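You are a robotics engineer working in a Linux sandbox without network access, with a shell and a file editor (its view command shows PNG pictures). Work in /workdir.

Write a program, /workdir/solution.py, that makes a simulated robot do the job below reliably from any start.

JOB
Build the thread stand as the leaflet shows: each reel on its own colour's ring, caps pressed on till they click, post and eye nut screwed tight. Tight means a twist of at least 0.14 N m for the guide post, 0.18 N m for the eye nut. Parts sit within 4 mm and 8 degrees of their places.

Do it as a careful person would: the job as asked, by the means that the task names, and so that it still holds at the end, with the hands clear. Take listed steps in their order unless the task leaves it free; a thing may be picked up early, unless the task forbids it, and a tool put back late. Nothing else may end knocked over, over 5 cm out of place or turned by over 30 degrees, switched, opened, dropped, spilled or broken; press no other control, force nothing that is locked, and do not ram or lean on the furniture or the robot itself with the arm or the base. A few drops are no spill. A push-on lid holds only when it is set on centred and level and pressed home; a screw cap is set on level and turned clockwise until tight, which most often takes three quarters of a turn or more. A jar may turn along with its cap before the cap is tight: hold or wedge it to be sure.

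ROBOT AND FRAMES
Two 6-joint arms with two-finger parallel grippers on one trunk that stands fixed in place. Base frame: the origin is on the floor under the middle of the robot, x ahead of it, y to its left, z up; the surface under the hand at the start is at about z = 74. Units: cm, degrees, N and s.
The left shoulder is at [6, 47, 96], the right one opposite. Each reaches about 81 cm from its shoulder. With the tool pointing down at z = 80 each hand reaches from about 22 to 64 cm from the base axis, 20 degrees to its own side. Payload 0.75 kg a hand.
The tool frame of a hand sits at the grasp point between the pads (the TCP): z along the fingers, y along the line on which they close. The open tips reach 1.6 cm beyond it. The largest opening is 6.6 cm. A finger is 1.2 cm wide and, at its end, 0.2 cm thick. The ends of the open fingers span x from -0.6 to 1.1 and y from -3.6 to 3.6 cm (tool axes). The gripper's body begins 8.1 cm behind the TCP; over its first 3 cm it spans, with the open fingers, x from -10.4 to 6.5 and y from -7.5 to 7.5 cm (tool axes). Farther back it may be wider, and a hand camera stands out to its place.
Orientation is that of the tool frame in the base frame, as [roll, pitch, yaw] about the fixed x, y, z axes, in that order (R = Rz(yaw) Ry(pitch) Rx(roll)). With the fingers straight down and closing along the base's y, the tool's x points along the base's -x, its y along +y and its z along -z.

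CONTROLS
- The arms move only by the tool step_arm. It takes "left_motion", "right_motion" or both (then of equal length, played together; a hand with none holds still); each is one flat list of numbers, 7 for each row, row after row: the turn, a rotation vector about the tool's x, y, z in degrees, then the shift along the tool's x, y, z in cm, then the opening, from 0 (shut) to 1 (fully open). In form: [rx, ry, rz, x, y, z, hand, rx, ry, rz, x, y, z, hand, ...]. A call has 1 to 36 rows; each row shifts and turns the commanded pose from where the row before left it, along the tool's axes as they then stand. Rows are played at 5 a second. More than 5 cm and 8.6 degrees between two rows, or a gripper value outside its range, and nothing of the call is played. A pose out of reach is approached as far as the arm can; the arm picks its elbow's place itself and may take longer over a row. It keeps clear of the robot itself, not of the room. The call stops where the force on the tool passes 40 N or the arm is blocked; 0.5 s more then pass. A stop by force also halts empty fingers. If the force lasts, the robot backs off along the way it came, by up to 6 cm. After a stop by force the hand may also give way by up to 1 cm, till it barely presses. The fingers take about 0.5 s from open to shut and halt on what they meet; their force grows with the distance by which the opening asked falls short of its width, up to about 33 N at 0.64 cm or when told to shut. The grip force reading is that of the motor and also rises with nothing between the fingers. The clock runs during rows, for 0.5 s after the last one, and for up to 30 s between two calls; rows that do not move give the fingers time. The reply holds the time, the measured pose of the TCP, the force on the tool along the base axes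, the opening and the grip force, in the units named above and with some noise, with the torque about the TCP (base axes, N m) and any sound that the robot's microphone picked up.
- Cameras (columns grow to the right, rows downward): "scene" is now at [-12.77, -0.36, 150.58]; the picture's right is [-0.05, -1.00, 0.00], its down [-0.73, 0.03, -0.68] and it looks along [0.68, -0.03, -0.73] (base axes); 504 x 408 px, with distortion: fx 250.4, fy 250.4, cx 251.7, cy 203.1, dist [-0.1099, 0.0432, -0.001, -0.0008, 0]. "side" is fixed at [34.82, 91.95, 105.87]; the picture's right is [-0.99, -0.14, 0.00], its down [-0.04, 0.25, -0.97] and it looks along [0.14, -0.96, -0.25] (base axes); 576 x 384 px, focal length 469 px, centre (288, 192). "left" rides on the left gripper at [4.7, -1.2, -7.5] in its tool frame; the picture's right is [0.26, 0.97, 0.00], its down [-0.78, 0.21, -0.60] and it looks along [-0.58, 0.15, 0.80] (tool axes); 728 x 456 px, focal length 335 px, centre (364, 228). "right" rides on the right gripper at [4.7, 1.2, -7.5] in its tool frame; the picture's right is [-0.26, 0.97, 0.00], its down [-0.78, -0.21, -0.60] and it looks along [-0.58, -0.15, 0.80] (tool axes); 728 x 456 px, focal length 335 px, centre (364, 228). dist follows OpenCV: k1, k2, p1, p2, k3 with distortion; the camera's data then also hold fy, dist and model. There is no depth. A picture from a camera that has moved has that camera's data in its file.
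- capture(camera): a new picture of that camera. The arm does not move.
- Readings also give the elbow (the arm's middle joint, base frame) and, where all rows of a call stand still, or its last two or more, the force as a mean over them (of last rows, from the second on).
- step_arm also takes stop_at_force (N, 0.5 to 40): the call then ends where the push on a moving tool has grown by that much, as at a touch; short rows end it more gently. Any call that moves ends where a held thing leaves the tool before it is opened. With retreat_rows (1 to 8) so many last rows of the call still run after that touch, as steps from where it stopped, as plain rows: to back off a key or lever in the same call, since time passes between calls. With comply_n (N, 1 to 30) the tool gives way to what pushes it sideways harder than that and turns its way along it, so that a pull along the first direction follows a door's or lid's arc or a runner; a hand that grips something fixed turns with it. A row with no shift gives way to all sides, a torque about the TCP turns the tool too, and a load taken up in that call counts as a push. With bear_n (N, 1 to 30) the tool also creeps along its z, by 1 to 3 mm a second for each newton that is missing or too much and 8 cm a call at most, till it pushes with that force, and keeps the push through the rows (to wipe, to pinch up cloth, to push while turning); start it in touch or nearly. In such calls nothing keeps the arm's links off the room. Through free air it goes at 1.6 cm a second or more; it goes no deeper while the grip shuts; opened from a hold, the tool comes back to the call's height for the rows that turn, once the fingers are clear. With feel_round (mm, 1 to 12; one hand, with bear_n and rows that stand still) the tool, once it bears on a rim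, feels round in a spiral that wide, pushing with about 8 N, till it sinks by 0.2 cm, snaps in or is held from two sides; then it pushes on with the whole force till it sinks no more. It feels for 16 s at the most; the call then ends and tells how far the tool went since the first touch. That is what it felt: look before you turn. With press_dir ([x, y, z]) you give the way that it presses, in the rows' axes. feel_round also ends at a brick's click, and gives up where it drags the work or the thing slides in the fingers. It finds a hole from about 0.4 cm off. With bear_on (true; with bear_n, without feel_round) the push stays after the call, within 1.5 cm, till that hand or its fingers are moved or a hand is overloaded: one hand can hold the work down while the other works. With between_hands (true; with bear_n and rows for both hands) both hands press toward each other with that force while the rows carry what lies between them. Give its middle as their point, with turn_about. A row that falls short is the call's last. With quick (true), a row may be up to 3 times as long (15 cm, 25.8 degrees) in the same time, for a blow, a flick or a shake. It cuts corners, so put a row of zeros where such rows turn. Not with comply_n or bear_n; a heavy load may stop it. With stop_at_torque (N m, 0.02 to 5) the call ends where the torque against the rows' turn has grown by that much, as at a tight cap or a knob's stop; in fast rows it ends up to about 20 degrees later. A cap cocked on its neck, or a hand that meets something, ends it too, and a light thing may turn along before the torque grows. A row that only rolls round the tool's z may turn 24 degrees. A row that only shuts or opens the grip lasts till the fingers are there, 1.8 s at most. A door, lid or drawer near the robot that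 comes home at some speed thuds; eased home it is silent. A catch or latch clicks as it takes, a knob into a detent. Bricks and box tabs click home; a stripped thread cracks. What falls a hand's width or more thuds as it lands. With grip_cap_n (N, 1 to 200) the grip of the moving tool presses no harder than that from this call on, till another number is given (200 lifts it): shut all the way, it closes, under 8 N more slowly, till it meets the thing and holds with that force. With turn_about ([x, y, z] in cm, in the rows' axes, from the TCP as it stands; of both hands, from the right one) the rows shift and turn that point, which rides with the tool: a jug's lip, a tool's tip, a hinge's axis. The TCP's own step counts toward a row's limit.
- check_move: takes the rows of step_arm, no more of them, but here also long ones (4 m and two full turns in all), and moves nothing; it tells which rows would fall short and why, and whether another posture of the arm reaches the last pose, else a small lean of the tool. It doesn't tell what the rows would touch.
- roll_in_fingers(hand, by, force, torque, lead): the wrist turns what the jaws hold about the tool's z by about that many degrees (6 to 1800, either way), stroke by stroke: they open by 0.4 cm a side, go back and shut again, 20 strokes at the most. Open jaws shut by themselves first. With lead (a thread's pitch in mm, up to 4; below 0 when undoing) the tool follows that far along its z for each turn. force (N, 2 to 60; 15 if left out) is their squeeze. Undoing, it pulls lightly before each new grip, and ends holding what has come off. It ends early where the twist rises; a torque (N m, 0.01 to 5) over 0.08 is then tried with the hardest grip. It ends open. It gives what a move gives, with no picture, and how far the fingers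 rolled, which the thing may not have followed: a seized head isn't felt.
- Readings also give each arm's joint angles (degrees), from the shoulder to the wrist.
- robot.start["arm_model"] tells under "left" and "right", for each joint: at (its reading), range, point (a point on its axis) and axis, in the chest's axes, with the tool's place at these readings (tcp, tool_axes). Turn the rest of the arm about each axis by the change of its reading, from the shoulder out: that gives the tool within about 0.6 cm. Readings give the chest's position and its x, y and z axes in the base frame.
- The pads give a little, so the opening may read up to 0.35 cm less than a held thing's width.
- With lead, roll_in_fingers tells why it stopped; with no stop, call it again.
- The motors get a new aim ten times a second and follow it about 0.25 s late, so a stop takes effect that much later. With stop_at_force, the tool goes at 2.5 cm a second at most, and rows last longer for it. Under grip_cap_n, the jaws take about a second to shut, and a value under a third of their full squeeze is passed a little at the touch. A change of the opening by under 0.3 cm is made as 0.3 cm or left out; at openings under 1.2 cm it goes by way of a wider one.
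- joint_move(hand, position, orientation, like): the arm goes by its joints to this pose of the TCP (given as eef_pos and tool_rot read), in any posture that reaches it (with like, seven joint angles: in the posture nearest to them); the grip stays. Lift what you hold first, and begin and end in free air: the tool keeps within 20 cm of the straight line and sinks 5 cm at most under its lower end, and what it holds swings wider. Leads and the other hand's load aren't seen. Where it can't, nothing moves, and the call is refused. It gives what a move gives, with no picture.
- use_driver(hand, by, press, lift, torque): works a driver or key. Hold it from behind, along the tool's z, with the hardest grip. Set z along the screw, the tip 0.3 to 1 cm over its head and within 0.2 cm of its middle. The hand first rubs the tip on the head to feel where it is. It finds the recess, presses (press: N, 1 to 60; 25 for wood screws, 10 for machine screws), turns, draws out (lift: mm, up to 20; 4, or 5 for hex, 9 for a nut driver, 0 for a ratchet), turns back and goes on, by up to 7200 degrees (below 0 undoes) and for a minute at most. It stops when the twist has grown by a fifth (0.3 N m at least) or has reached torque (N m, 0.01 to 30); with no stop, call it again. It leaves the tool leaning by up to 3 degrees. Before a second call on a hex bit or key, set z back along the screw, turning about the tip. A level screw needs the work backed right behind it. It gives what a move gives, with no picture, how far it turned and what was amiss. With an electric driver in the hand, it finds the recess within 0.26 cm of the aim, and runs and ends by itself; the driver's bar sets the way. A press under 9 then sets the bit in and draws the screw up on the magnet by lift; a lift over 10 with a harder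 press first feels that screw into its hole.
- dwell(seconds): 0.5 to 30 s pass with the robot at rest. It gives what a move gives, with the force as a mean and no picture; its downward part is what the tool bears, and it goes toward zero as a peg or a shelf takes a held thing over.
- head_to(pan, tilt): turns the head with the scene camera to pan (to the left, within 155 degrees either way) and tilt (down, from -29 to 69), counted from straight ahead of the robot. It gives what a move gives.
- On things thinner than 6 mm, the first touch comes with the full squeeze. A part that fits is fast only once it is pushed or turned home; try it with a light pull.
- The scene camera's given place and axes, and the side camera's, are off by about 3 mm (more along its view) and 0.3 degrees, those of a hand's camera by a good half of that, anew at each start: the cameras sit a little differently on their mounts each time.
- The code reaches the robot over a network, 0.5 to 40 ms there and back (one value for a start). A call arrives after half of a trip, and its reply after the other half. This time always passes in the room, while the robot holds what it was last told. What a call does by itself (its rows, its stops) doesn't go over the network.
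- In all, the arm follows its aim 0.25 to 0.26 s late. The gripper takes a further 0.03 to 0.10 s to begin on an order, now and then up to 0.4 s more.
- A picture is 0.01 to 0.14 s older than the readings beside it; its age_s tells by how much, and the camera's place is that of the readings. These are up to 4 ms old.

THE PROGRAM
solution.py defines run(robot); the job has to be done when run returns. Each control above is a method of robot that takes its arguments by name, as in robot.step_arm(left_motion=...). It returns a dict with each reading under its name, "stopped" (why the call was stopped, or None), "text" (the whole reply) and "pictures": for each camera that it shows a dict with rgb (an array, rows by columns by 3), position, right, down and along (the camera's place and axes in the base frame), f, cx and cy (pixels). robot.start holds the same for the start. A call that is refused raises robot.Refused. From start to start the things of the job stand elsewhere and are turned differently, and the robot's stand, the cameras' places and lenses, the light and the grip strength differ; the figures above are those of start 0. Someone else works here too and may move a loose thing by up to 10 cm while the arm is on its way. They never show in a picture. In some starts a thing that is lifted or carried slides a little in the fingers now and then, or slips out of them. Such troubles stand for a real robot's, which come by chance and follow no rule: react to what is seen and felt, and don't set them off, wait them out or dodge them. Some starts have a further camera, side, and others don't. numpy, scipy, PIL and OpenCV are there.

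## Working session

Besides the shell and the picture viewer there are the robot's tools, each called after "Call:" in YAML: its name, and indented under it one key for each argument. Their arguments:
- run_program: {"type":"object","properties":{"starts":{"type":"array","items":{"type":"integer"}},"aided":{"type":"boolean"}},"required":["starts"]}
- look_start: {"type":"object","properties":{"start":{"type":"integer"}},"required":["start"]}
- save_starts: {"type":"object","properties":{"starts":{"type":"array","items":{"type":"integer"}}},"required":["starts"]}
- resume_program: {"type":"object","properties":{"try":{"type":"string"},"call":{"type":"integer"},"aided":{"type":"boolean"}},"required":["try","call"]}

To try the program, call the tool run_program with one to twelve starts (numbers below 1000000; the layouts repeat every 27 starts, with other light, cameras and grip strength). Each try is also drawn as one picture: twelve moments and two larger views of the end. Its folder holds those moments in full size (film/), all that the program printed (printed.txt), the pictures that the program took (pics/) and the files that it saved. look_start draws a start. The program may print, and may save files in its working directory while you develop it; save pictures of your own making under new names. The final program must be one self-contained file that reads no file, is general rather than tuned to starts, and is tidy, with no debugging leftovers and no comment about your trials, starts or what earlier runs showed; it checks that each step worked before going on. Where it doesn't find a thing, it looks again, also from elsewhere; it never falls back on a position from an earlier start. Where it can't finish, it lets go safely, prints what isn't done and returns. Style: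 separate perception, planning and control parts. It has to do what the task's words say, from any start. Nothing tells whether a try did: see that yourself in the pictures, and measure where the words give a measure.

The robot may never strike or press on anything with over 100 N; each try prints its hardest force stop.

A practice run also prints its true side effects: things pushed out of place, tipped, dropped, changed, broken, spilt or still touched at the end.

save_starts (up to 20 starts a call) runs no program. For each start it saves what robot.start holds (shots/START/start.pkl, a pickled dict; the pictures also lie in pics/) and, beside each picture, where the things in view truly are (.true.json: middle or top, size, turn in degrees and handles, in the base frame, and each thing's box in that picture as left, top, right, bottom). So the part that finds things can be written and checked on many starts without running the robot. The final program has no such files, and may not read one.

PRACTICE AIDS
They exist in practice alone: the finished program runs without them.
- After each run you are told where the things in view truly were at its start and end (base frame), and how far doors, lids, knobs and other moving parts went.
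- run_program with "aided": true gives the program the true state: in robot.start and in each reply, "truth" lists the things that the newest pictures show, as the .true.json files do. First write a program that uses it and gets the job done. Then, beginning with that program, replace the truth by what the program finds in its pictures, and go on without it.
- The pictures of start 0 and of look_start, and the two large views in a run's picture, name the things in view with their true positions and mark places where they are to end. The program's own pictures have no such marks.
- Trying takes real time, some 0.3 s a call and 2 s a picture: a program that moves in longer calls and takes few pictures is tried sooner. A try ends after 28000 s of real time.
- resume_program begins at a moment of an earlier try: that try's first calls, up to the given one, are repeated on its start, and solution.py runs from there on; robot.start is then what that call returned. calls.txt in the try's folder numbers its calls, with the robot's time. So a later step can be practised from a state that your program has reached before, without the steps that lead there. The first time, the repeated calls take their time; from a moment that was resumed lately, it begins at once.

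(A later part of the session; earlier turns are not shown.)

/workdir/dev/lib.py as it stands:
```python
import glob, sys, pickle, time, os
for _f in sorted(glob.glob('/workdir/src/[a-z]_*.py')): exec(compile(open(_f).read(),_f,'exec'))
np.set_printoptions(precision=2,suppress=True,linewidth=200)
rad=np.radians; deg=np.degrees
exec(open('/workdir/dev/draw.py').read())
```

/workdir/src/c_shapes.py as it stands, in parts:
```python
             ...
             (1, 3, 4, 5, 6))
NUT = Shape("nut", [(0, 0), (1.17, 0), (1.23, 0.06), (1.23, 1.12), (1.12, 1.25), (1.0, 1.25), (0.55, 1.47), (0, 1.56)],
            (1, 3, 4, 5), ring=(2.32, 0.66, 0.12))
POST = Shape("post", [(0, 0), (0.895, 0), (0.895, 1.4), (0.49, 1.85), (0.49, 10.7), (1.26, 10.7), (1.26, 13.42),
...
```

```bash
cd /workdir; python - <<'EOF'
def sub(f,a,b,c=1):
    s=open(f).read(); assert a in s,(f,a); open(f,'w').write(s.replace(a,b,c))
sub('src/c_shapes.py','''[(0, 0), (1.17, 0), (1.23, 0.06), (1.23, 1.12), (1.12, 1.25), (1.0, 1.25), (0.55, 1.47), (0, 1.56)],
            (1, 3, 4, 5), ring=(2.32, 0.66, 0.12))''','''[(0, 0), (1.17, 0), (1.24, 0.11), (1.24, 1.13), (1.16, 1.25), (1.0, 1.25), (0.52, 1.5), (0, 1.56)],
            (1, 3, 4, 5), ring=(2.27, 0.69, 0.14))''')
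EOF
for s in 200 201 202 203 204 205; do echo == $s; sed -n '1,/base \[/p' runs/019_start$s/log.txt | grep -v "follow_up\|held\|left \[" | sed "s/missing.*//; s/[' ]\+/ /g; s/\.[0-9][0-9]//g" | cut -c1-150; done | head -110
```

```text
== 200
#51 t130 study [39 -29 76] 2 + [( cap , [45.5, -24.4, 75.6], 0), ( teal , [30.6, -22.7, 75.9], 88), ( green , [38.8, -29.5, 76.4], 90)] - [] 
#55 t156 study [50 -33 76] 2 + [( nut , [51.2, -34.5, 74.8], 120)] - [] 
#61 t178 study [56 -23 76] 2 + [( disc , [56.5, -23.7, 75.5], 0)] - [] 
#65 t195 study [45 -8 76] 2 + [( cap , [45.2, -8.3, 75.6], 0), ( cap , [33.3, -13.7, 75.7], 0)] - [] 
#70 t214 study [32 15 76] 2 + [( silver , [33.7, 17.9, 76.4], 90)] - [] 
#76 t246 study [34 33 76] 2 + [( blue , [37.1, 34.1, 76.4], 89), ( cap , [49.9, 38.2, 75.2], 41)] - [] 
#76 t246 surveyed
#76 t246 take cap right [45 -8 75] [0 0 1] lean 18 pitch -18 hold [0 0 1]
 trim failed #87 t289
 in hand #90 t292 moved [0 -0 -0] 1.0 deg
#90 t292 set_down [49 -28 75] [0 0 1] lean 17
#99 t308 haul [47 2 78] [ [36 2 78] , [36 -3 78] ]
 base [36 -2 78]
== 201
#55 t141 study [43 -38 76] 2 + [( cap , [42.9, -38.8, 75.6], 0), ( teal , [55.0, -38.8, 76.4], 89), ( green , [29.7, -26.2, 76.9], 87), ( disc , [58.7
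#59 t163 study [41 -20 76] 2 + [( silver , [40.9, -20.8, 76.5], 90), ( cap , [34.6, -22.5, 75.7], 0)] - [] 
#63 t180 study [43 7 76] 2 + [( cap , [43.5, 7.5, 75.6], 0)] - [] 
#72 t213 study [51 26 76] 2 + [( blue , [51.6, 29.5, 75.8], 75)] - [] 
#76 t228 study [34 27 76] 2 + [( cap , [36.1, 28.4, 74.9], 18)] - [] 
#76 t228 surveyed
#76 t228 haul [47 -7 78] [ [36 -7 78] , [36 -3 78] ]
 base [36 -3 78]
== 202
#51 t130 study [46 -32 76] 2 + [( cap , [46.8, -31.7, 75.6], 0), ( disc , [57.5, -16.4, 75.5], 0), ( nut , [53.5, -35.1, 76.3], 89)] - [] 
#55 t152 study [39 -15 76] 2 + [( green , [39.8, -15.6, 76.4], 90)] - [] 
#59 t176 study [30 -8 76] 2 + [( cap , [30.9, -8.3, 75.6], 0)] - [] 
#63 t193 study [31 4 76] 2 + [( teal , [31.1, 4.9, 76.3], 89)] - [] 
#68 t220 study [29 23 76] 2 + [( cap , [30.1, 32.0, 75.6], 0), ( silver , [29.8, 24.5, 76.5], 89), ( blue , [46.1, 35.8, 75.3], 97)] - [] 
#73 t251 study [44 31 76] 2 + [( cap , [51.8, 33.7, 75.0], 36)] - [] 
#73 t251 surveyed
#73 t251 take cap right [30 -8 75] [0 0 1] lean 0 pitch 0 hold [0 0 1]
#85 t283 set_down [52 -28 75] [0 0 1] lean 0
#104 t320 set_down [42 25 76] [-0 0 0] lean 6
#112 t331 haul [47 -2 78] [ [36 -3 78] ]
 base [36 -3 78]
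== 203
#48 t118 study [37 -29 76] 2 + [( cap , [36.7, -29.8, 75.6], 0), ( cap , [44.1, -33.4, 74.9], 27), ( nut , [46.0, -27.1, 76.3], 90)] - [] 
#52 t141 study [30 -11 76] 2 + [( teal , [34.8, -10.3, 76.4], 90), ( green , [30.2, -12.1, 76.4], 89), ( silver , [42.1, -9.3, 76.5], 89)] - [] 
#56 t178 study [58 -10 76] 2 + [( disc , [57.9, -11.1, 75.5], 0)] - [] 
#61 t206 study [42 23 76] 2 + [( blue , [50.3, 36.1, 76.4], 90), ( cap , [42.0, 23.8, 75.7], 0)] - [] 
#63 t220 study [40 41 76] 1 + [( cap , [40.8, 42.1, 74.6], 0)] - [] 
#63 t220 surveyed
#63 t220 take teal right [34 -10 76] [0 0 -0] lean 0 pitch 90 hold [1 0 1]
#73 t242 set_down [36 -19 76] [0 0 0] lean 0
#81 t253 take green right [30 -12 76] [0 0 0] lean 0 pitch 90 hold [1 0 0]
#94 t274 set_down [55 -29 76] [0 0 0] lean 0
#102 t286 take silver right [42 -9 76] [0 0 0] lean 6 pitch 96 hold [-0 0 1]
#112 t304 set_down [43 -21 76] [0 0 0] lean 6
#120 t315 haul [47 2 78] [ [36 2 78] , [36 -3 78] ]
 base [36 -3 78]
== 204
#53 t123 study [41 -32 76] 2 + [( cap , [42.2, -33.1, 75.6], 0), ( green , [56.7, -33.8, 76.4], 90), ( disc , [50.8, -25.1, 75.5], 0)] - [] 
#57 t148 study [32 -12 76] 2 + [( teal , [32.9, -12.3, 76.3], 89), ( cap , [31.9, -3.1, 75.6], 0)] - [] 
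#61 t179 study [46 11 76] 2 + [( silver , [47.3, 11.4, 76.4], 90)] - [] 
#66 t207 study [54 9 76] 2 + [] - [] 
#71 t230 study [53 35 76] 2 + [( cap , [55.2, 36.4, 74.7], 179), ( blue , [46.1, 35.9, 75.3], 90)] - [] 
#75 t249 study [36 30 76] 2 + [( cap , [37.2, 30.9, 75.7], 0)] - [] 
#80 t265 study [47 -33 76] 2 + [( nut , [48.8, -33.8, 76.3], 87)] - [] 
#80 t265 surveyed
#89 t291 set_down [32 14 78] [-0 -0 -1] lean 53
#97 t305 take cap right [31 -3 75] [-0 -0 1] lean 0 pitch 0 hold [0 0 1]
 in hand #108 t333 moved [0 -0 -0] 5.6 deg
#108 t333 set_down [45 -27 75] [0 0 1] lean 5
#127 t368 set_down [42 22 76] [-0 0 0] lean 6
#135 t380 haul [49 -1 78] [ [36 -2 78] ]
 base [36 -1 78]
== 205
#53 t130 study [45 -45 76] 2 + [( cap , [46.3, -46.5, 74.5], 0), ( nut , [42.0, -39.1, 76.3], 88)] - [] 
#57 t149 study [38 -31 76] 2 + [( cap , [38.8, -31.9, 75.6], 0), ( teal , [45.7, -18.1, 76.4], 89)] - [] 
#61 t169 study [31 -14 76] 2 + [( cap , [32.1, -14.6, 75.6], 0)] - [] 
#65 t196 study [56 -18 76] 2 + [( disc , [56.4, -19.3, 75.6], 0)] - [] 
#72 t224 study [64 -42 76] 2 + [( green , [65.7, -43.5, 75.5], 90)] - [] 
#79 t248 study [54 9 76] 2 + [( silver , [44.9, 11.4, 76.5], 89)] - [] 
#85 t277 study [50 30 76] 2 + [( blue , [50.8, 30.6, 75.2], 90)] - [] 
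#89 t288 study [34 32 76] 2 + [( cap , [34.7, 32.6, 74.5], 0)] - [] 
#89 t288 surveyed
#100 t311 set_down [48 -6 76] [-0 0 0] lean 24
#108 t324 haul [33 13 78] [ [36 -3 78] ]
 base [36 -2 78]
```

```bash
cd /workdir; sed -n '/take post/,$p' runs/019_start205/log.txt | cut -c1-190 | grep -v "recover\|Setback: the .* stopped" | head -52
```

```text
#589 t1010 take post right [51.01 -21.73 82.68] [0.00 0.00 1.00] lean 0 pitch 0 hold [0.35 0.00 5.80]
    held [0.36 -0.06 5.78] 0 w 2.49
#599 t1025 enter guide post lean 0
    #606 t1037 hover r 0.12 t 0.06 z 0.53 | peck r -0.12 t 0.02 z -0.35 | bear r -0.13 t 0.02 z -0.54 Fz 5 | end r -0.02 t 0.03 z -0.36 True
    seen guide post 0.69/120 [0.00 0.08 0.47] 0.2
#618 t1052 screw guide post lift 0.47
    seen guide post 0.57/155 [-0.01 -0.00 0.51] 0.1
 0.07    #628 t1075 stroke [36.05 -2.38 90.38] fr 0.07 0.11 0.10 0.14 0.11 -> False j6 150 w 2.49
 0.07    #645 t1109 stroke [36.07 -2.43 90.20] fr 0.07 0.10 0.13 0.12 0.12 -> False j6 150 w 2.46
 0.09    #662 t1143 stroke [36.08 -2.36 90.15] fr 0.09 0.12 0.13 0.10 0.11 -> False j6 150 w 2.49
 0.09    #681 t1181 stroke [36.14 -2.28 90.03] fr 0.09 0.13 0.11 0.10 0.12 -> False j6 150 w 2.49
 0.12    #697 t1213 stroke [35.99 -2.30 90.10] fr 0.12 0.20 0.24 0.37 0.47 0.45 -> True j6 6 w 2.44
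    seen guide post 0.65/133 [0.00 0.11 0.02] 0.3
#712 t1232 take disc right [56.43 -19.26 75.62] [0.00 -0.00 1.00] lean 6 pitch 6 hold [0.37 0.00 1.25]
    held [0.24 -0.07 1.12] 6 w 3.51
#721 t1247 enter tension disc lean 6
    #726 t1255 hover r 0.04 t 0.02 z 0.45 | peck r 0.03 t -0.00 z -0.18 | bear r -0.04 t 0.01 z -1.73 Fz 5 | end r -0.10 t 0.02 z -1.59 True
    seen tension disc 0.77/160 [-0.07 -0.12 -0.05] 0.4
#738 t1267 take nut right [41.97 -39.18 76.38] [0.86 0.51 -0.07] lean 33 pitch 59 hold [0.00 0.00 0.55]
      in hand #749 t1287 moved [-0.04 -0.05 -0.16] 2.3 deg
    held [-0.04 -0.05 0.42] 57 w 2.38
#749 t1287 set_down [51.49 -35.23 76.65] [0.00 0.00 1.00] lean 57
    left [('nut', [51.2, -35.1, 76.6], 0)]
#759 t1305 take nut right [51.17 -35.10 76.60] [0.00 -0.00 1.00] lean 0 pitch 0 hold [0.35 0.00 0.30]
    held [0.41 -0.04 0.25] -2 w 2.38
#768 t1321 enter eye nut lean 2
    #780 t1340 hover r -0.09 t 0.00 z 0.27 | peck r -0.10 t -0.01 z 0.15 | end r -0.10 t -0.01 z 0.15 False
    #790 t1352 hover r -0.01 t -0.07 z 0.46 | peck r -0.18 t -0.06 z -0.06 | end r -0.18 t -0.06 z -0.06 False
    #803 t1369 hover r 0.08 t -0.10 z 0.18 | peck r -0.01 t -0.09 z -0.16 | bear r -0.00 t -0.09 z -0.18 Fz 6 | end r -0.06 t -0.07 z -0.11 False
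    #818 t1386 hover r -0.11 t 0.09 z 0.29 | peck r 0.03 t 0.04 z -0.23 | bear r 0.05 t 0.00 z -0.22 Fz 3 | end r 0.23 t 0.04 z 0.01 False
    #830 t1398 hover r 0.13 t 0.05 z 0.32 | peck r 0.23 t 0.03 z -0.32 | bear r 0.25 t 0.03 z -0.31 Fz 8 | end r 0.20 t 0.05 z -0.23 True
    seen eye nut 0.54/73 [0.14 -0.03 -0.07] 0.7
#841 t1410 screw eye nut lift 0.00
    seen eye nut 0.35/87 [0.15 0.06 0.36] 0.3
 0.11    #852 t1431 stroke [36.17 -2.56 93.22] fr 0.11 0.13 0.13 0.11 0.11 -> False j6 150 w 2.49
 0.10    #869 t1465 stroke [36.06 -2.45 93.29] fr 0.10 0.11 0.10 0.11 0.11 -> False j6 150 w 2.41
 0.10    #884 t1496 stroke [36.09 -2.51 93.19] fr 0.10 0.10 0.12 0.10 0.13 -> False j6 150 w 2.41
 0.08    #898 t1526 stroke [36.07 -2.50 93.13] fr 0.08 0.11 0.13 0.11 0.13 -> False j6 150 w 2.41
 0.09    #912 t1556 stroke [36.05 -2.54 93.13] fr 0.09 0.14 0.11 0.12 0.14 -> False j6 150 w 2.41
 0.10    #929 t1590 stroke [36.06 -2.49 93.10] fr 0.10 0.10 0.15 0.10 0.12 -> False j6 150 w 2.41
 0.10    #945 t1622 stroke [36.11 -2.49 93.28] fr 0.10 0.09 0.10 0.13 0.12 -> False j6 150 w 2.41
 0.08    #961 t1655 stroke [36.11 -2.44 93.24] fr 0.08 0.24 0.28 0.32 0.36 0.42 0.36 0.37 0.38 0.33 0.29 0.15 0.21 0.21 0.23 0.32 0.24 0.04 0.03 0.10 0.18 0.23!!!    #1004 step_arm stopped i
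#1010 t1705 screw eye nut lift 0.00
!!! Setback: the base isn't to be seen.
#1020 t1723 screw eye nut lift -0.00
    seen eye nut 0.63/85 [-0.05 0.18 0.01] 1.0
 0.08    #1033 t1750 stroke [36.61 -1.01 93.16] fr 0.08 0.15 0.21 0.36 0.33 0.27 0.21 0.22 0.14 0.14 0.26 0.34 0.40 0.34 0.36 0.33 0.29 0.23 0.17 0.14 0.10 0.16 0.30 0.36 -> False j6 59 w 2.
 0.07    #1088 t1812 stroke [36.81 -0.98 93.25] fr 0.07!!!    #1090 step_arm stopped in row 11 (right hand): the held thing left the tool; the commanded pose is now the measured one ['stoppe
!!!    #1091 step_arm stopped in row 2 (right hand): the held thing left the tool; the commanded pose is now the measured one ['stopped in row 2 (right hand): the held thing left the tool; t
#1094 t1823 screw eye nut lift 0.00
    seen eye nut 0.67/82 [-0.04 0.18 -0.00] 1.0
 0.08    #1101 t1838 stroke [36.67 -0.53 93.17] fr 0.08 0.13 0.22 0.38 0.34 0.31 0.24 0.22 0.19 0.10 0.13 0.35 0.37 0.36 0.36 0.31 0.29 0.22 0.21 0.13 0.16 0.26 0.37 -> False j6 60 w 2.38
```

```bash
cd /workdir; wc -l src/*.py; cat dev/harness.py
```

```text
    24 src/a_head.py
   154 src/b_kin.py
   377 src/c_shapes.py
   129 src/e_view.py
   152 src/f_find.py
   272 src/g_loose.py
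   127 src/h_plan.py
   221 src/i_grasp.py
   232 src/m_hand.py
   226 src/p_job.py
   159 src/q_work.py
   172 src/r_build.py
    69 src/s_main.py
  2314 total
exec(open('/workdir/dev/lib.py').read())
import traceback
class Rec:
    def __init__(s,robot): s.r=robot; s.start=robot.start; s.Refused=robot.Refused; s.n=0; s.truth=None; s.time=0; s.log=[]; s.limit=1e9
    def __getattr__(s,n):
        def f(**k):
            r=getattr(s.r,n)(**k); s.n+=1
            if n!='capture':
                s.time=r['time']
                x=[l for l in r['text'].split('\n') if not l.startswith(('left_','right_','chest','head','time','left joints','right joints'))]
                if x or r['stopped']: (log if x==['heard: snap'] else print)('   #%d'%s.n,n,r['stopped'],str(x)[:200])
                if s.time>getattr(s,'limit'): raise SystemExit('time limit')
            s.truth=r.get('truth') or s.truth
            return r
        return f
def fmt(v): return '['+' '.join('%.2f'%x for x in v)+']'
def dump(w,name):
    r=w.robot; w.robot=None
    for h in w.hands: h.robot=None; h.reply={k:v for k,v in h.reply.items() if k not in('pictures','truth')}
    al=w.album; w.album=[]
    def plain(o):
        if isinstance(o,Shape): return ('shape',o.name)
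        if isinstance(o,type) and o.__module__ not in('numpy','builtins') or isinstance(o,type) and o.__name__ in globals(): return ('class',o.__name__)
    class P(pickle.Pickler):
        def persistent_id(s,o): return plain(o)
    P(open(name,'wb')).dump((r.n,{k:v for k,v in w.__dict__.items() if not callable(v)}))
    w.robot=r; w.album=al
    for h in w.hands: h.robot=r
def undump(name,r,cls):
    class U(pickle.Unpickler):
        def persistent_load(s,i): return globals()[i[1].upper()] if i[0]=='shape' else globals().get(i[1]) or getattr(np.random,i[1])
    n,d=U(open(name,'rb')).load(); w=cls.__new__(cls); w.__dict__.update(d); w.robot=r
    for h in w.hands:
        h.robot=r
        if 'aim' in h.__dict__: h.command=h.chain.ideal_pose(h.__dict__.pop('aim'))
    if r: r.n=n
    return w
SHOTS=[]
def shot(view,things,solids,text,**k):
    SHOTS.append(overlay(view,things,solids,size=260,text=text,**k))
def flush():
    for i in range(0,len(SHOTS),30): sheet(SHOTS[i:i+30],6,'sheet%d.jpg'%(i//30))
def instrument(r):
    g=globals()
    def wrap(cls,name,before=None,after=None):
        f=getattr(cls,name)
        def h(self,*a,**k):
            if before: before(self,*a)
            out=f(self,*a,**k)
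            if after: after(self,out,*a)
            return out
        setattr(cls,name,h)
    def lean(c,q): return int(deg(math.acos(min(1,-c.pose(q)[1][2,2]))))
    def pitch(h): return int(deg(math.atan2(-h.axis[0],-h.axis[2])))
    T=lambda:'#%d t%d'%(r.n,r.time); S={}
    def parts(ps): return [(p.kind,p.at.round(1).tolist(),int(deg(math.acos(np.clip(p.axis[2],-1,1))))) for p in ps]
    wrap(Mover,'take',lambda s,h,p,hold,q,room:log(T(),'take',p.kind,h.side,fmt(p.at),fmt(p.axis),'lean',lean(h.chain,q),'pitch',pitch(hold),'hold',fmt(hold.at)),
         lambda s,o,h,*a:log('    held',fmt(h.held.at),pitch(h.held),'w',h.width))
    wrap(Mover,'set_down',lambda s,h,rest,q:log(T(),'set_down',fmt(rest.at),fmt(rest.axis),'lean',lean(h.chain,q)),lambda s,o,*a:log('    left',parts(s.bench.loose[-1:])))
    wrap(Scout,'study',lambda s,p:S.update(l=list(s.bench.loose)),lambda s,o,p:log(T(),'study',fmt(p),len(o),'+',parts([x for x in s.bench.loose if x not in S['l']]),'-',parts([x for x in S['l'] if x not in s.bench.loose]),'missing',s.bench.missing()))
    wrap(Scout,'survey',None,lambda s,o:(log(T(),'surveyed'),dump(s,'surveyed.pkl')))
    wrap(Mover,'haul',lambda s,st:log(T(),'haul',fmt(s.bench.base.at),[fmt(x) for x in st]),lambda s,o,st:log('    base',fmt(s.bench.base.at)))
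    wrap(Builder,'install',lambda s,seat:dump(s,'at_%d.pkl'%r.n))
    wrap(Builder,'enter',lambda s,h,seat,q:(S.update(n=0),log(T(),'enter',seat,'lean',lean(h.chain,q))),lambda s,o,h,seat,q:STAT.append((seat.shape.name[:3],S['n'])))
    wrap(Builder,'screw',lambda s,seat:log(T(),'screw',seat,'lift %.2f'%(seat.part.at[2]-seat.filled().at[2])))
    wrap(Builder,'stroke',lambda s,h,sh,at,f:log('   ',T(),'stroke',fmt(at),'fr %.2f'%f,end=''),lambda s,o,h,*a:log(' ->',o,'j6 %.0f'%deg(h.q[5]),'w',h.width))
    wrap(Hand,'twist',None,lambda s,o:log(' %.2f'%o,end=''))
    wrap(Job,'recover',lambda s:log(T(),'recover',[(h.side,h.width,h.held and h.held.kind) for h in s.hands]))
    wrap(Hand,'trim',None,lambda s,o,*a:o or log('      trim failed',T()))
    def rel(h,seat):
        e=h.place(h.held.along(0))-seat.mouth(); ra=unit((seat.mouth()-h.chain.shoulder)*[1,1,0]); return 'r %.2f t %.2f z %.2f'%(e@ra,e@np.cross(UP,ra),e[2])
    wrap(Builder,'push_in',lambda s,h,seat:(S.update(seat=seat,n=S.get('n',0)+1),log('   ',T(),'hover',rel(h,seat),end='')),lambda s,o,h,seat:(log(' | end',rel(h,seat),o),S.update(seat=None)))
    wrap(Hand,'peck',None,lambda h,o,*a:S.get('seat') and log(' | peck',rel(h,S['seat']),end=''))
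    wrap(Hand,'bear',None,lambda h,o,*a:log(' | bear',rel(h,S['seat']),'Fz %.0f'%h.force[2],end=''))
    def sighted(s,o,h,seat,views):
        if len(views)==2: shot(views[-1],[h.held.placed(*views[-1].chain.pose(views[-1].q)),seat.host.part if seat.host else s.bench.base],[],'#%d %s'%(r.n,seat.kind),centre=seat.mouth(),w=int(3*335/np.linalg.norm(seat.mouth()-views[-1].at)))
    wrap(Builder,'sight_seat',None,sighted)
    hi=g['held_in']
    def held_in(view,held,*a):
        out=hi(view,held,*a); d=out.at-held.at
        if np.abs(d).max()>0.15 or out is held or angle_between(out.axis,held.axis)>0.07: log('      in hand',T(),'UNSEEN' if out is held else 'moved',fmt(d),'%.1f deg'%deg(angle_between(out.axis,held.axis))); shot(view,[out.placed(*view.chain.pose(view.q))],[],'#%d held'%r.n)
        return out
    g['held_in']=held_in
    fu=g['follow_up']
    def follow_up(part,views,bench,*a):
        out=fu(part,views,bench,*a)
        if not a and (not out.clear or np.linalg.norm(part.at-out.thing.at)>0.45): log('      follow_up',part.kind,'%.2f/%d'%(out.support,out.count),fmt(out.thing.at-part.at)); shot(views[-1],[out.thing],bench.screens(part),'#%d follow %.2f'%(r.n,out.support))
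        return out
    g['follow_up']=follow_up
    si=g['seen_in']
    def seen_in(seat,views):
        out=si(seat,views); log('    seen',seat,'%.2f/%d'%(out.support,out.count),fmt(out.thing.at-seat.filled().at),'%.1f'%deg(angle_between(out.thing.axis,UP)))
        if out.support<0.55 or not out.clear: shot(views[-1],[out.thing],seat.bench.screens(seat.part),'#%d seen %.2f'%(r.n,out.support))
        return out
    g['seen_in']=seen_in
STAT=[]; LOG=[]
def log(*a,end='\n'): LOG.append(' '.join(map(str,a))+end)
def devrun(robot,body=None,limit=3000):
    import builtins
    r=Rec(robot); r.limit=robot.start['time']+limit; instrument(r)
    def both(*a): builtins.print('#%d t%d'%(r.n,r.time),*a); log('!!!',*a)
    globals()['print']=both
    try: (body or REAL)(r)
    except BaseException: both(traceback.format_exc()[-900:])
    flush(); open('log.txt','w').write(''.join(LOG)); both('tries',' '.join('%s%d'%x for x in STAT))
REAL=run
import json
from PIL import Image
def loadview(f,C,width=4):
    p={k:(np.array(v) if isinstance(v,list) else v) for k,v in json.load(open(f)).items()}; p['rgb']=np.array(Image.open(f[:-4]+'png').convert('RGB')); side=f[:-5].split('_')[-1]
    if side not in C: return View(p,p['position'],picture_axes(p))
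    c=C[side]; R=picture_axes(p)@c.eye_rot.T; return HandView(p,c,c.ideal_joints(p['position']-R@c.eye_at,R),width)
```

```bash
cd /workdir; cat src/r_build.py src/s_main.py
```

```text
class Builder(Mover):
    """Puts the parts into their seats."""

    PUSH = {SPINDLE: 14, REEL: 6, CAP: 28, POST: 4, DISC: 4, NUT: 4}                # N
    PLAY = {SPINDLE: 0.3, REEL: 0.5, CAP: 0.3, POST: 0.82, DISC: 0.35, NUT: 0.55}   # how high a part may stay when it is in
    SEARCH = 0.11 * np.array([(0, 0), (0, 0), (1, 0), (-1, 0), (0, 1), (0, -1), (1, 1), (-1, -1), (1, -1), (-1, 1),
                              (2, 0), (-2, 0), (0, 2), (0, -2), (2, 1), (-2, -1), (2, -1), (-2, 1), (3, 0), (-3, 0)])
    SCREW_HOLD = {POST: 11.6, NUT: 0.45}    # the fingertips' height over the part's lower end
    SCREW_AXIS = np.array([0.25, 0, 1.5])   # the point of the tool that stays on the screw's axis
    STROKE = np.radians(150)                # how far the wrist turns to either side
    TIGHT = 0.3                             # N m

    def sight_seat(self, hand, seat, views):
        """Take a picture, and find in it the seat and the part that is to go there."""
        views.append(hand.look())
        self.check_held(hand, views[-1])
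        self.refit_base(views[-2:])
        if seat.host:
            host = copy.copy(seat.host.part)
            screens = self.bench.screens(seat.host.part) + self.carried(views[-1])
            fit = Fit(host, views[-2:], screens, [0.1, 0.1, 0.03, 0.02, 0.02, 0.001], (6, 4, 3, 2))
            if fit.support > 0.4:
                seat.host.part = host

    def push_in(self, hand, seat):
        """Lower the held part from just over the seat's mouth.  True if it went in."""
        tip, mouth = hand.held.along(0), seat.mouth()[2]
        hand.peck(tip, mouth - 0.6)
        if hand.place(tip)[2] > mouth - 0.12:
            return False
        for _ in range(1 + (seat.shape is CAP)):
            hand.bear(tip, mouth - seat.depth, self.PUSH[seat.shape], lambda: "snap" in hand.sounds,
                      0.8 if seat.shape is REEL else 0.35)
            hand.relax()
            if "snap" in hand.sounds:
                return True
        self.check_held(hand, hand.look())
        return hand.place(hand.held.along(0))[2] < mouth - seat.depth + self.PLAY[seat.shape]

    def enter(self, hand, seat, q):
        """Get the held part into its seat, feeling round the place where that is seen."""
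        R = hand.chain.pose(q)[1]
        hand.held = Part(seat.shape, hand.held.at, hand.held.axis * np.sign((R @ hand.held.axis)[2]), seat.kind)

        def over(shift):
            return tool_for(hand.held, seat.filled(seat.depth).placed(shift, np.eye(3)), R)

        p, R = over(0.4 * UP)
        room, views = self.room(), []
        self.move(hand, hand.chain.solve(p + standoff(hand.chain, room, room, hand.chain.solve(p, R), hand.width, 2.2, hand.held), R))
        self.sight_seat(hand, seat, views)
        hand.sounds = ""
        for ahead, aside in self.SEARCH:
            dip = hand.dip(hand.held.along(0))
            hand.line(*over(-0.4 * dip), 1.0)
            self.sight_seat(hand, seat, views)
            toward = unit((seat.mouth() - views[-1].at) * [1, 1, 0])
            p, R = over(ahead * toward + aside * np.cross(UP, toward) - 0.4 * dip)
            if hand.trim(p, R, hand.held.along(0), 0.15 if seat.shape is REEL else 0.05, 0.22, dip) and self.push_in(hand, seat):
                return
            hand.relax()
            hand.line(hand.pose()[0] + (seat.mouth()[2] + 1.0 - hand.place(hand.held.along(0))[2]) * UP, step=0.6)
        raise Trouble(f"the {seat.shape.name} won't go in")

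    def start_thread(self, hand):
        """Turn the part as it is held, as far as the hand can, so that its thread takes."""
        tip = hand.held.along(0)
        path = hand.chain.solve(*turning(hand.pose()[1], tip, hand.place(tip), np.radians(200), 0.25))
        good = (hand.chain.slack(path) > 0.02) & (self.room().clearance(hand.chain, path, hand.width, 0.8) > 0.3)
        path = path[np.logical_and.accumulate(good)]
        if len(path):
            hand.follow(path, free=False)

    def inspect(self, seat, views=(), play=None):
        """Note what the pictures show in a seat, taking more of them if need be.  True if its part is in."""
        home, play = seat.filled(), play or self.PLAY[seat.shape]
        fit = seen_in(seat, views) if views else None
        if not (fit and fit.clear and fit.thing.at[2] < home.at[2] + play):
            fit = seen_in(seat, self.look_at(home.along(seat.shape.length), 2, (16, 20), 0.6))
        seat.part = None
        if fit.clear and fit.thing.at[2] < home.at[2] + play:
            seat.part = seat.filled(max(0.0, fit.thing.at[2] - home.at[2]) * (seat.shape in self.SCREW_HOLD))
        elif fit.clear:
            self.bench.add(fit.thing)
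        return bool(seat.part)

    def insert(self, hand, seat, q):
        self.enter(hand, seat, q)
        if seat.shape in self.SCREW_HOLD:
            self.start_thread(hand)
        self.bench.lost.append(self.let_go(hand))
        if not self.inspect(seat, [hand.look()]):
            raise Trouble(f"the {seat} isn't seen in its place")
        self.bench.lost = []
        seat.done = seat.shape not in self.SCREW_HOLD

    def tighten(self, hand, at, friction):
        """Turn on with the whole grip, a little at a time.  True if the part got tight."""
        hand.grip(0)
        for _ in range(20):
            if hand.goal[5] > self.STROKE + 0.2:
                break
            hand.turn(self.SCREW_AXIS, at, np.radians(3), free=False)
            if hand.twist() - friction > self.TIGHT and hand.twist() - friction > self.TIGHT:
                return True
        return False

    def stroke(self, hand, shape, at, friction):
        """One turn of the wrist with a grip that slips before it strains the thread.  True if the part got tight."""
        if abs(hand.grip(0, 15) - 2 * shape.radius) > 0.35:
            raise Trouble(f"the fingers missed the {shape.name}")
        while hand.goal[5] < self.STROKE - 0.1:
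            hand.turn(self.SCREW_AXIS, at, min(np.radians(75), self.STROKE - hand.goal[5]), 0.03, free=False)
            at = at - 0.03 * UP
            if hand.twist() - friction > 0.11:
                return self.tighten(hand, at, friction)
        return False

    def screw(self, seat):
        """Turn a part that has been started on its thread till it is tight."""
        hand = min(self.hands, key=lambda hand: np.linalg.norm(seat.mouth() - hand.chain.shoulder))
        heading = math.atan2(*(seat.mouth() - hand.chain.shoulder)[1::-1])
        hand.opening = opening_for(seat.shape)

        def over(roll, height=0.0):
            R = tool_rot(heading - roll, 0.0)
            return seat.part.along(self.SCREW_HOLD[seat.shape]) + height * UP - R @ self.SCREW_AXIS, R

        self.move(hand, hand.joints_for(*over(0, 4)))
        view = hand.look()
        self.refit_base([view])
        fit = seen_in(seat, [view])
        if fit.clear:
            seat.part = Part(seat.shape, [*fit.thing.at[:2], seat.part.at[2]], UP, seat.kind)
        hand.line(*over(0), 1.2)
        try:
            for _ in range(10):
                hand.turn(self.SCREW_AXIS, seat.part.along(self.SCREW_HOLD[seat.shape]), -self.STROKE - 0.15 - hand.goal[5])
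                hand.trim(*over(-self.STROKE - 0.1), self.SCREW_AXIS, 0.08, 0.15)
                at = hand.place(self.SCREW_AXIS)
                hand.turn(self.SCREW_AXIS, at, 0.1, free=False)
                if self.stroke(hand, seat.shape, at, hand.twist()):
                    break
                hand.grip(opening_for(seat.shape))
                seat.part.at[2] = max(seat.filled().at[2], seat.part.at[2] - 0.1)
            else:
                raise Trouble(f"the {seat} doesn't get tight")
        finally:
            hand.relax()
            hand.grip(opening_for(seat.shape))
            self.draw_back(hand, seat.part)
        if not self.inspect(seat, [hand.look()]) or seat.part.at[2] > seat.filled().at[2] + 0.35:
            raise Trouble(f"the {seat} is tight before it is home")
        seat.part, seat.done = seat.filled(), True

    def install(self, seat):
        """One stage of the work on a seat.  True once that is done."""
        bench = self.bench
        if seat.part:
            self.screw(seat)
        elif self.laden() or seat.kind not in bench.missing() or any(part.kind == seat.kind for part in bench.loose) and not bench.lost:
            ready = self.carry([part for part in bench.loose if part.kind == seat.kind], seat)
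            if ready:
                self.insert(ready[0], seat, ready[1])
        else:
            self.hunt()
            bench.lost = []
            if all(part.kind != seat.kind for part in bench.loose):
                raise Trouble(f"no {seat.shape.name} is to be found")
        return seat.done


class Job(Builder):
    """Goes through the leaflet's steps and deals with what goes wrong."""

    PATIENCE = 10   # setbacks that are borne at one seat

    def recover(self):
        """Get the hands clear, and find out what became of a part that left the fingers."""
        for hand in self.hands:
            hand.relax()
            fallen = hand.held.placed(*hand.pose()) if hand.held and not hand.has_part() else None
            if fallen:
                hand.held = None
                self.bench.lost.append(fallen)
                hand.grip(opening_for(fallen.shape))
                self.draw_back(hand, fallen)
                self.study(np.r_[fallen.at[:2], self.bench.floor(fallen.at) + 1])
            elif not self.is_parked(hand):
                hand.follow(rising(hand.chain, hand.goal, 3))

    def persist(self, stage, *arguments):
        """Repeat a stage of work till it says that it is done."""
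        setbacks, upset = 0, False
        for _ in range(3 * self.PATIENCE):
            try:
                if upset:
                    self.recover()
                upset = False
                if stage(*arguments):
                    return
            except Trouble as trouble:
                setbacks, upset = setbacks + 1, True
                if setbacks > self.PATIENCE:
                    raise
                print(f"Setback: {trouble}.")
        raise Trouble("the work makes no headway")

    def build(self):
        self.survey()
        self.persist(self.bring_base_near)
        for seat in self.bench.seats:
            self.persist(self.install, seat)

    def leave(self):
        """Set down what is still held, and take the hands away."""
        hand = self.laden()
        if hand:
            q, rest = Relay(self.chains, self.bench, hand.held).then(hand.chain, hand.held)
            self.set_down(hand, rest, q)
        self.park(*self.hands)
        return True


def run(robot):
    job = Job(robot)
    try:
        job.build()
    except Trouble as trouble:
        print(f"Giving up: {trouble}.")
    if job.bench is None:
        print("Not done: the whole stand.")
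        return
    try:
        job.persist(job.leave)
    except Trouble as trouble:
        print(f"The hands aren't clear: {trouble}.")
    undone = [str(seat) for seat in job.bench.seats if not seat.done]
    print("Not done: " + ", ".join(undone) + "." if undone else "The thread stand is built.")
```

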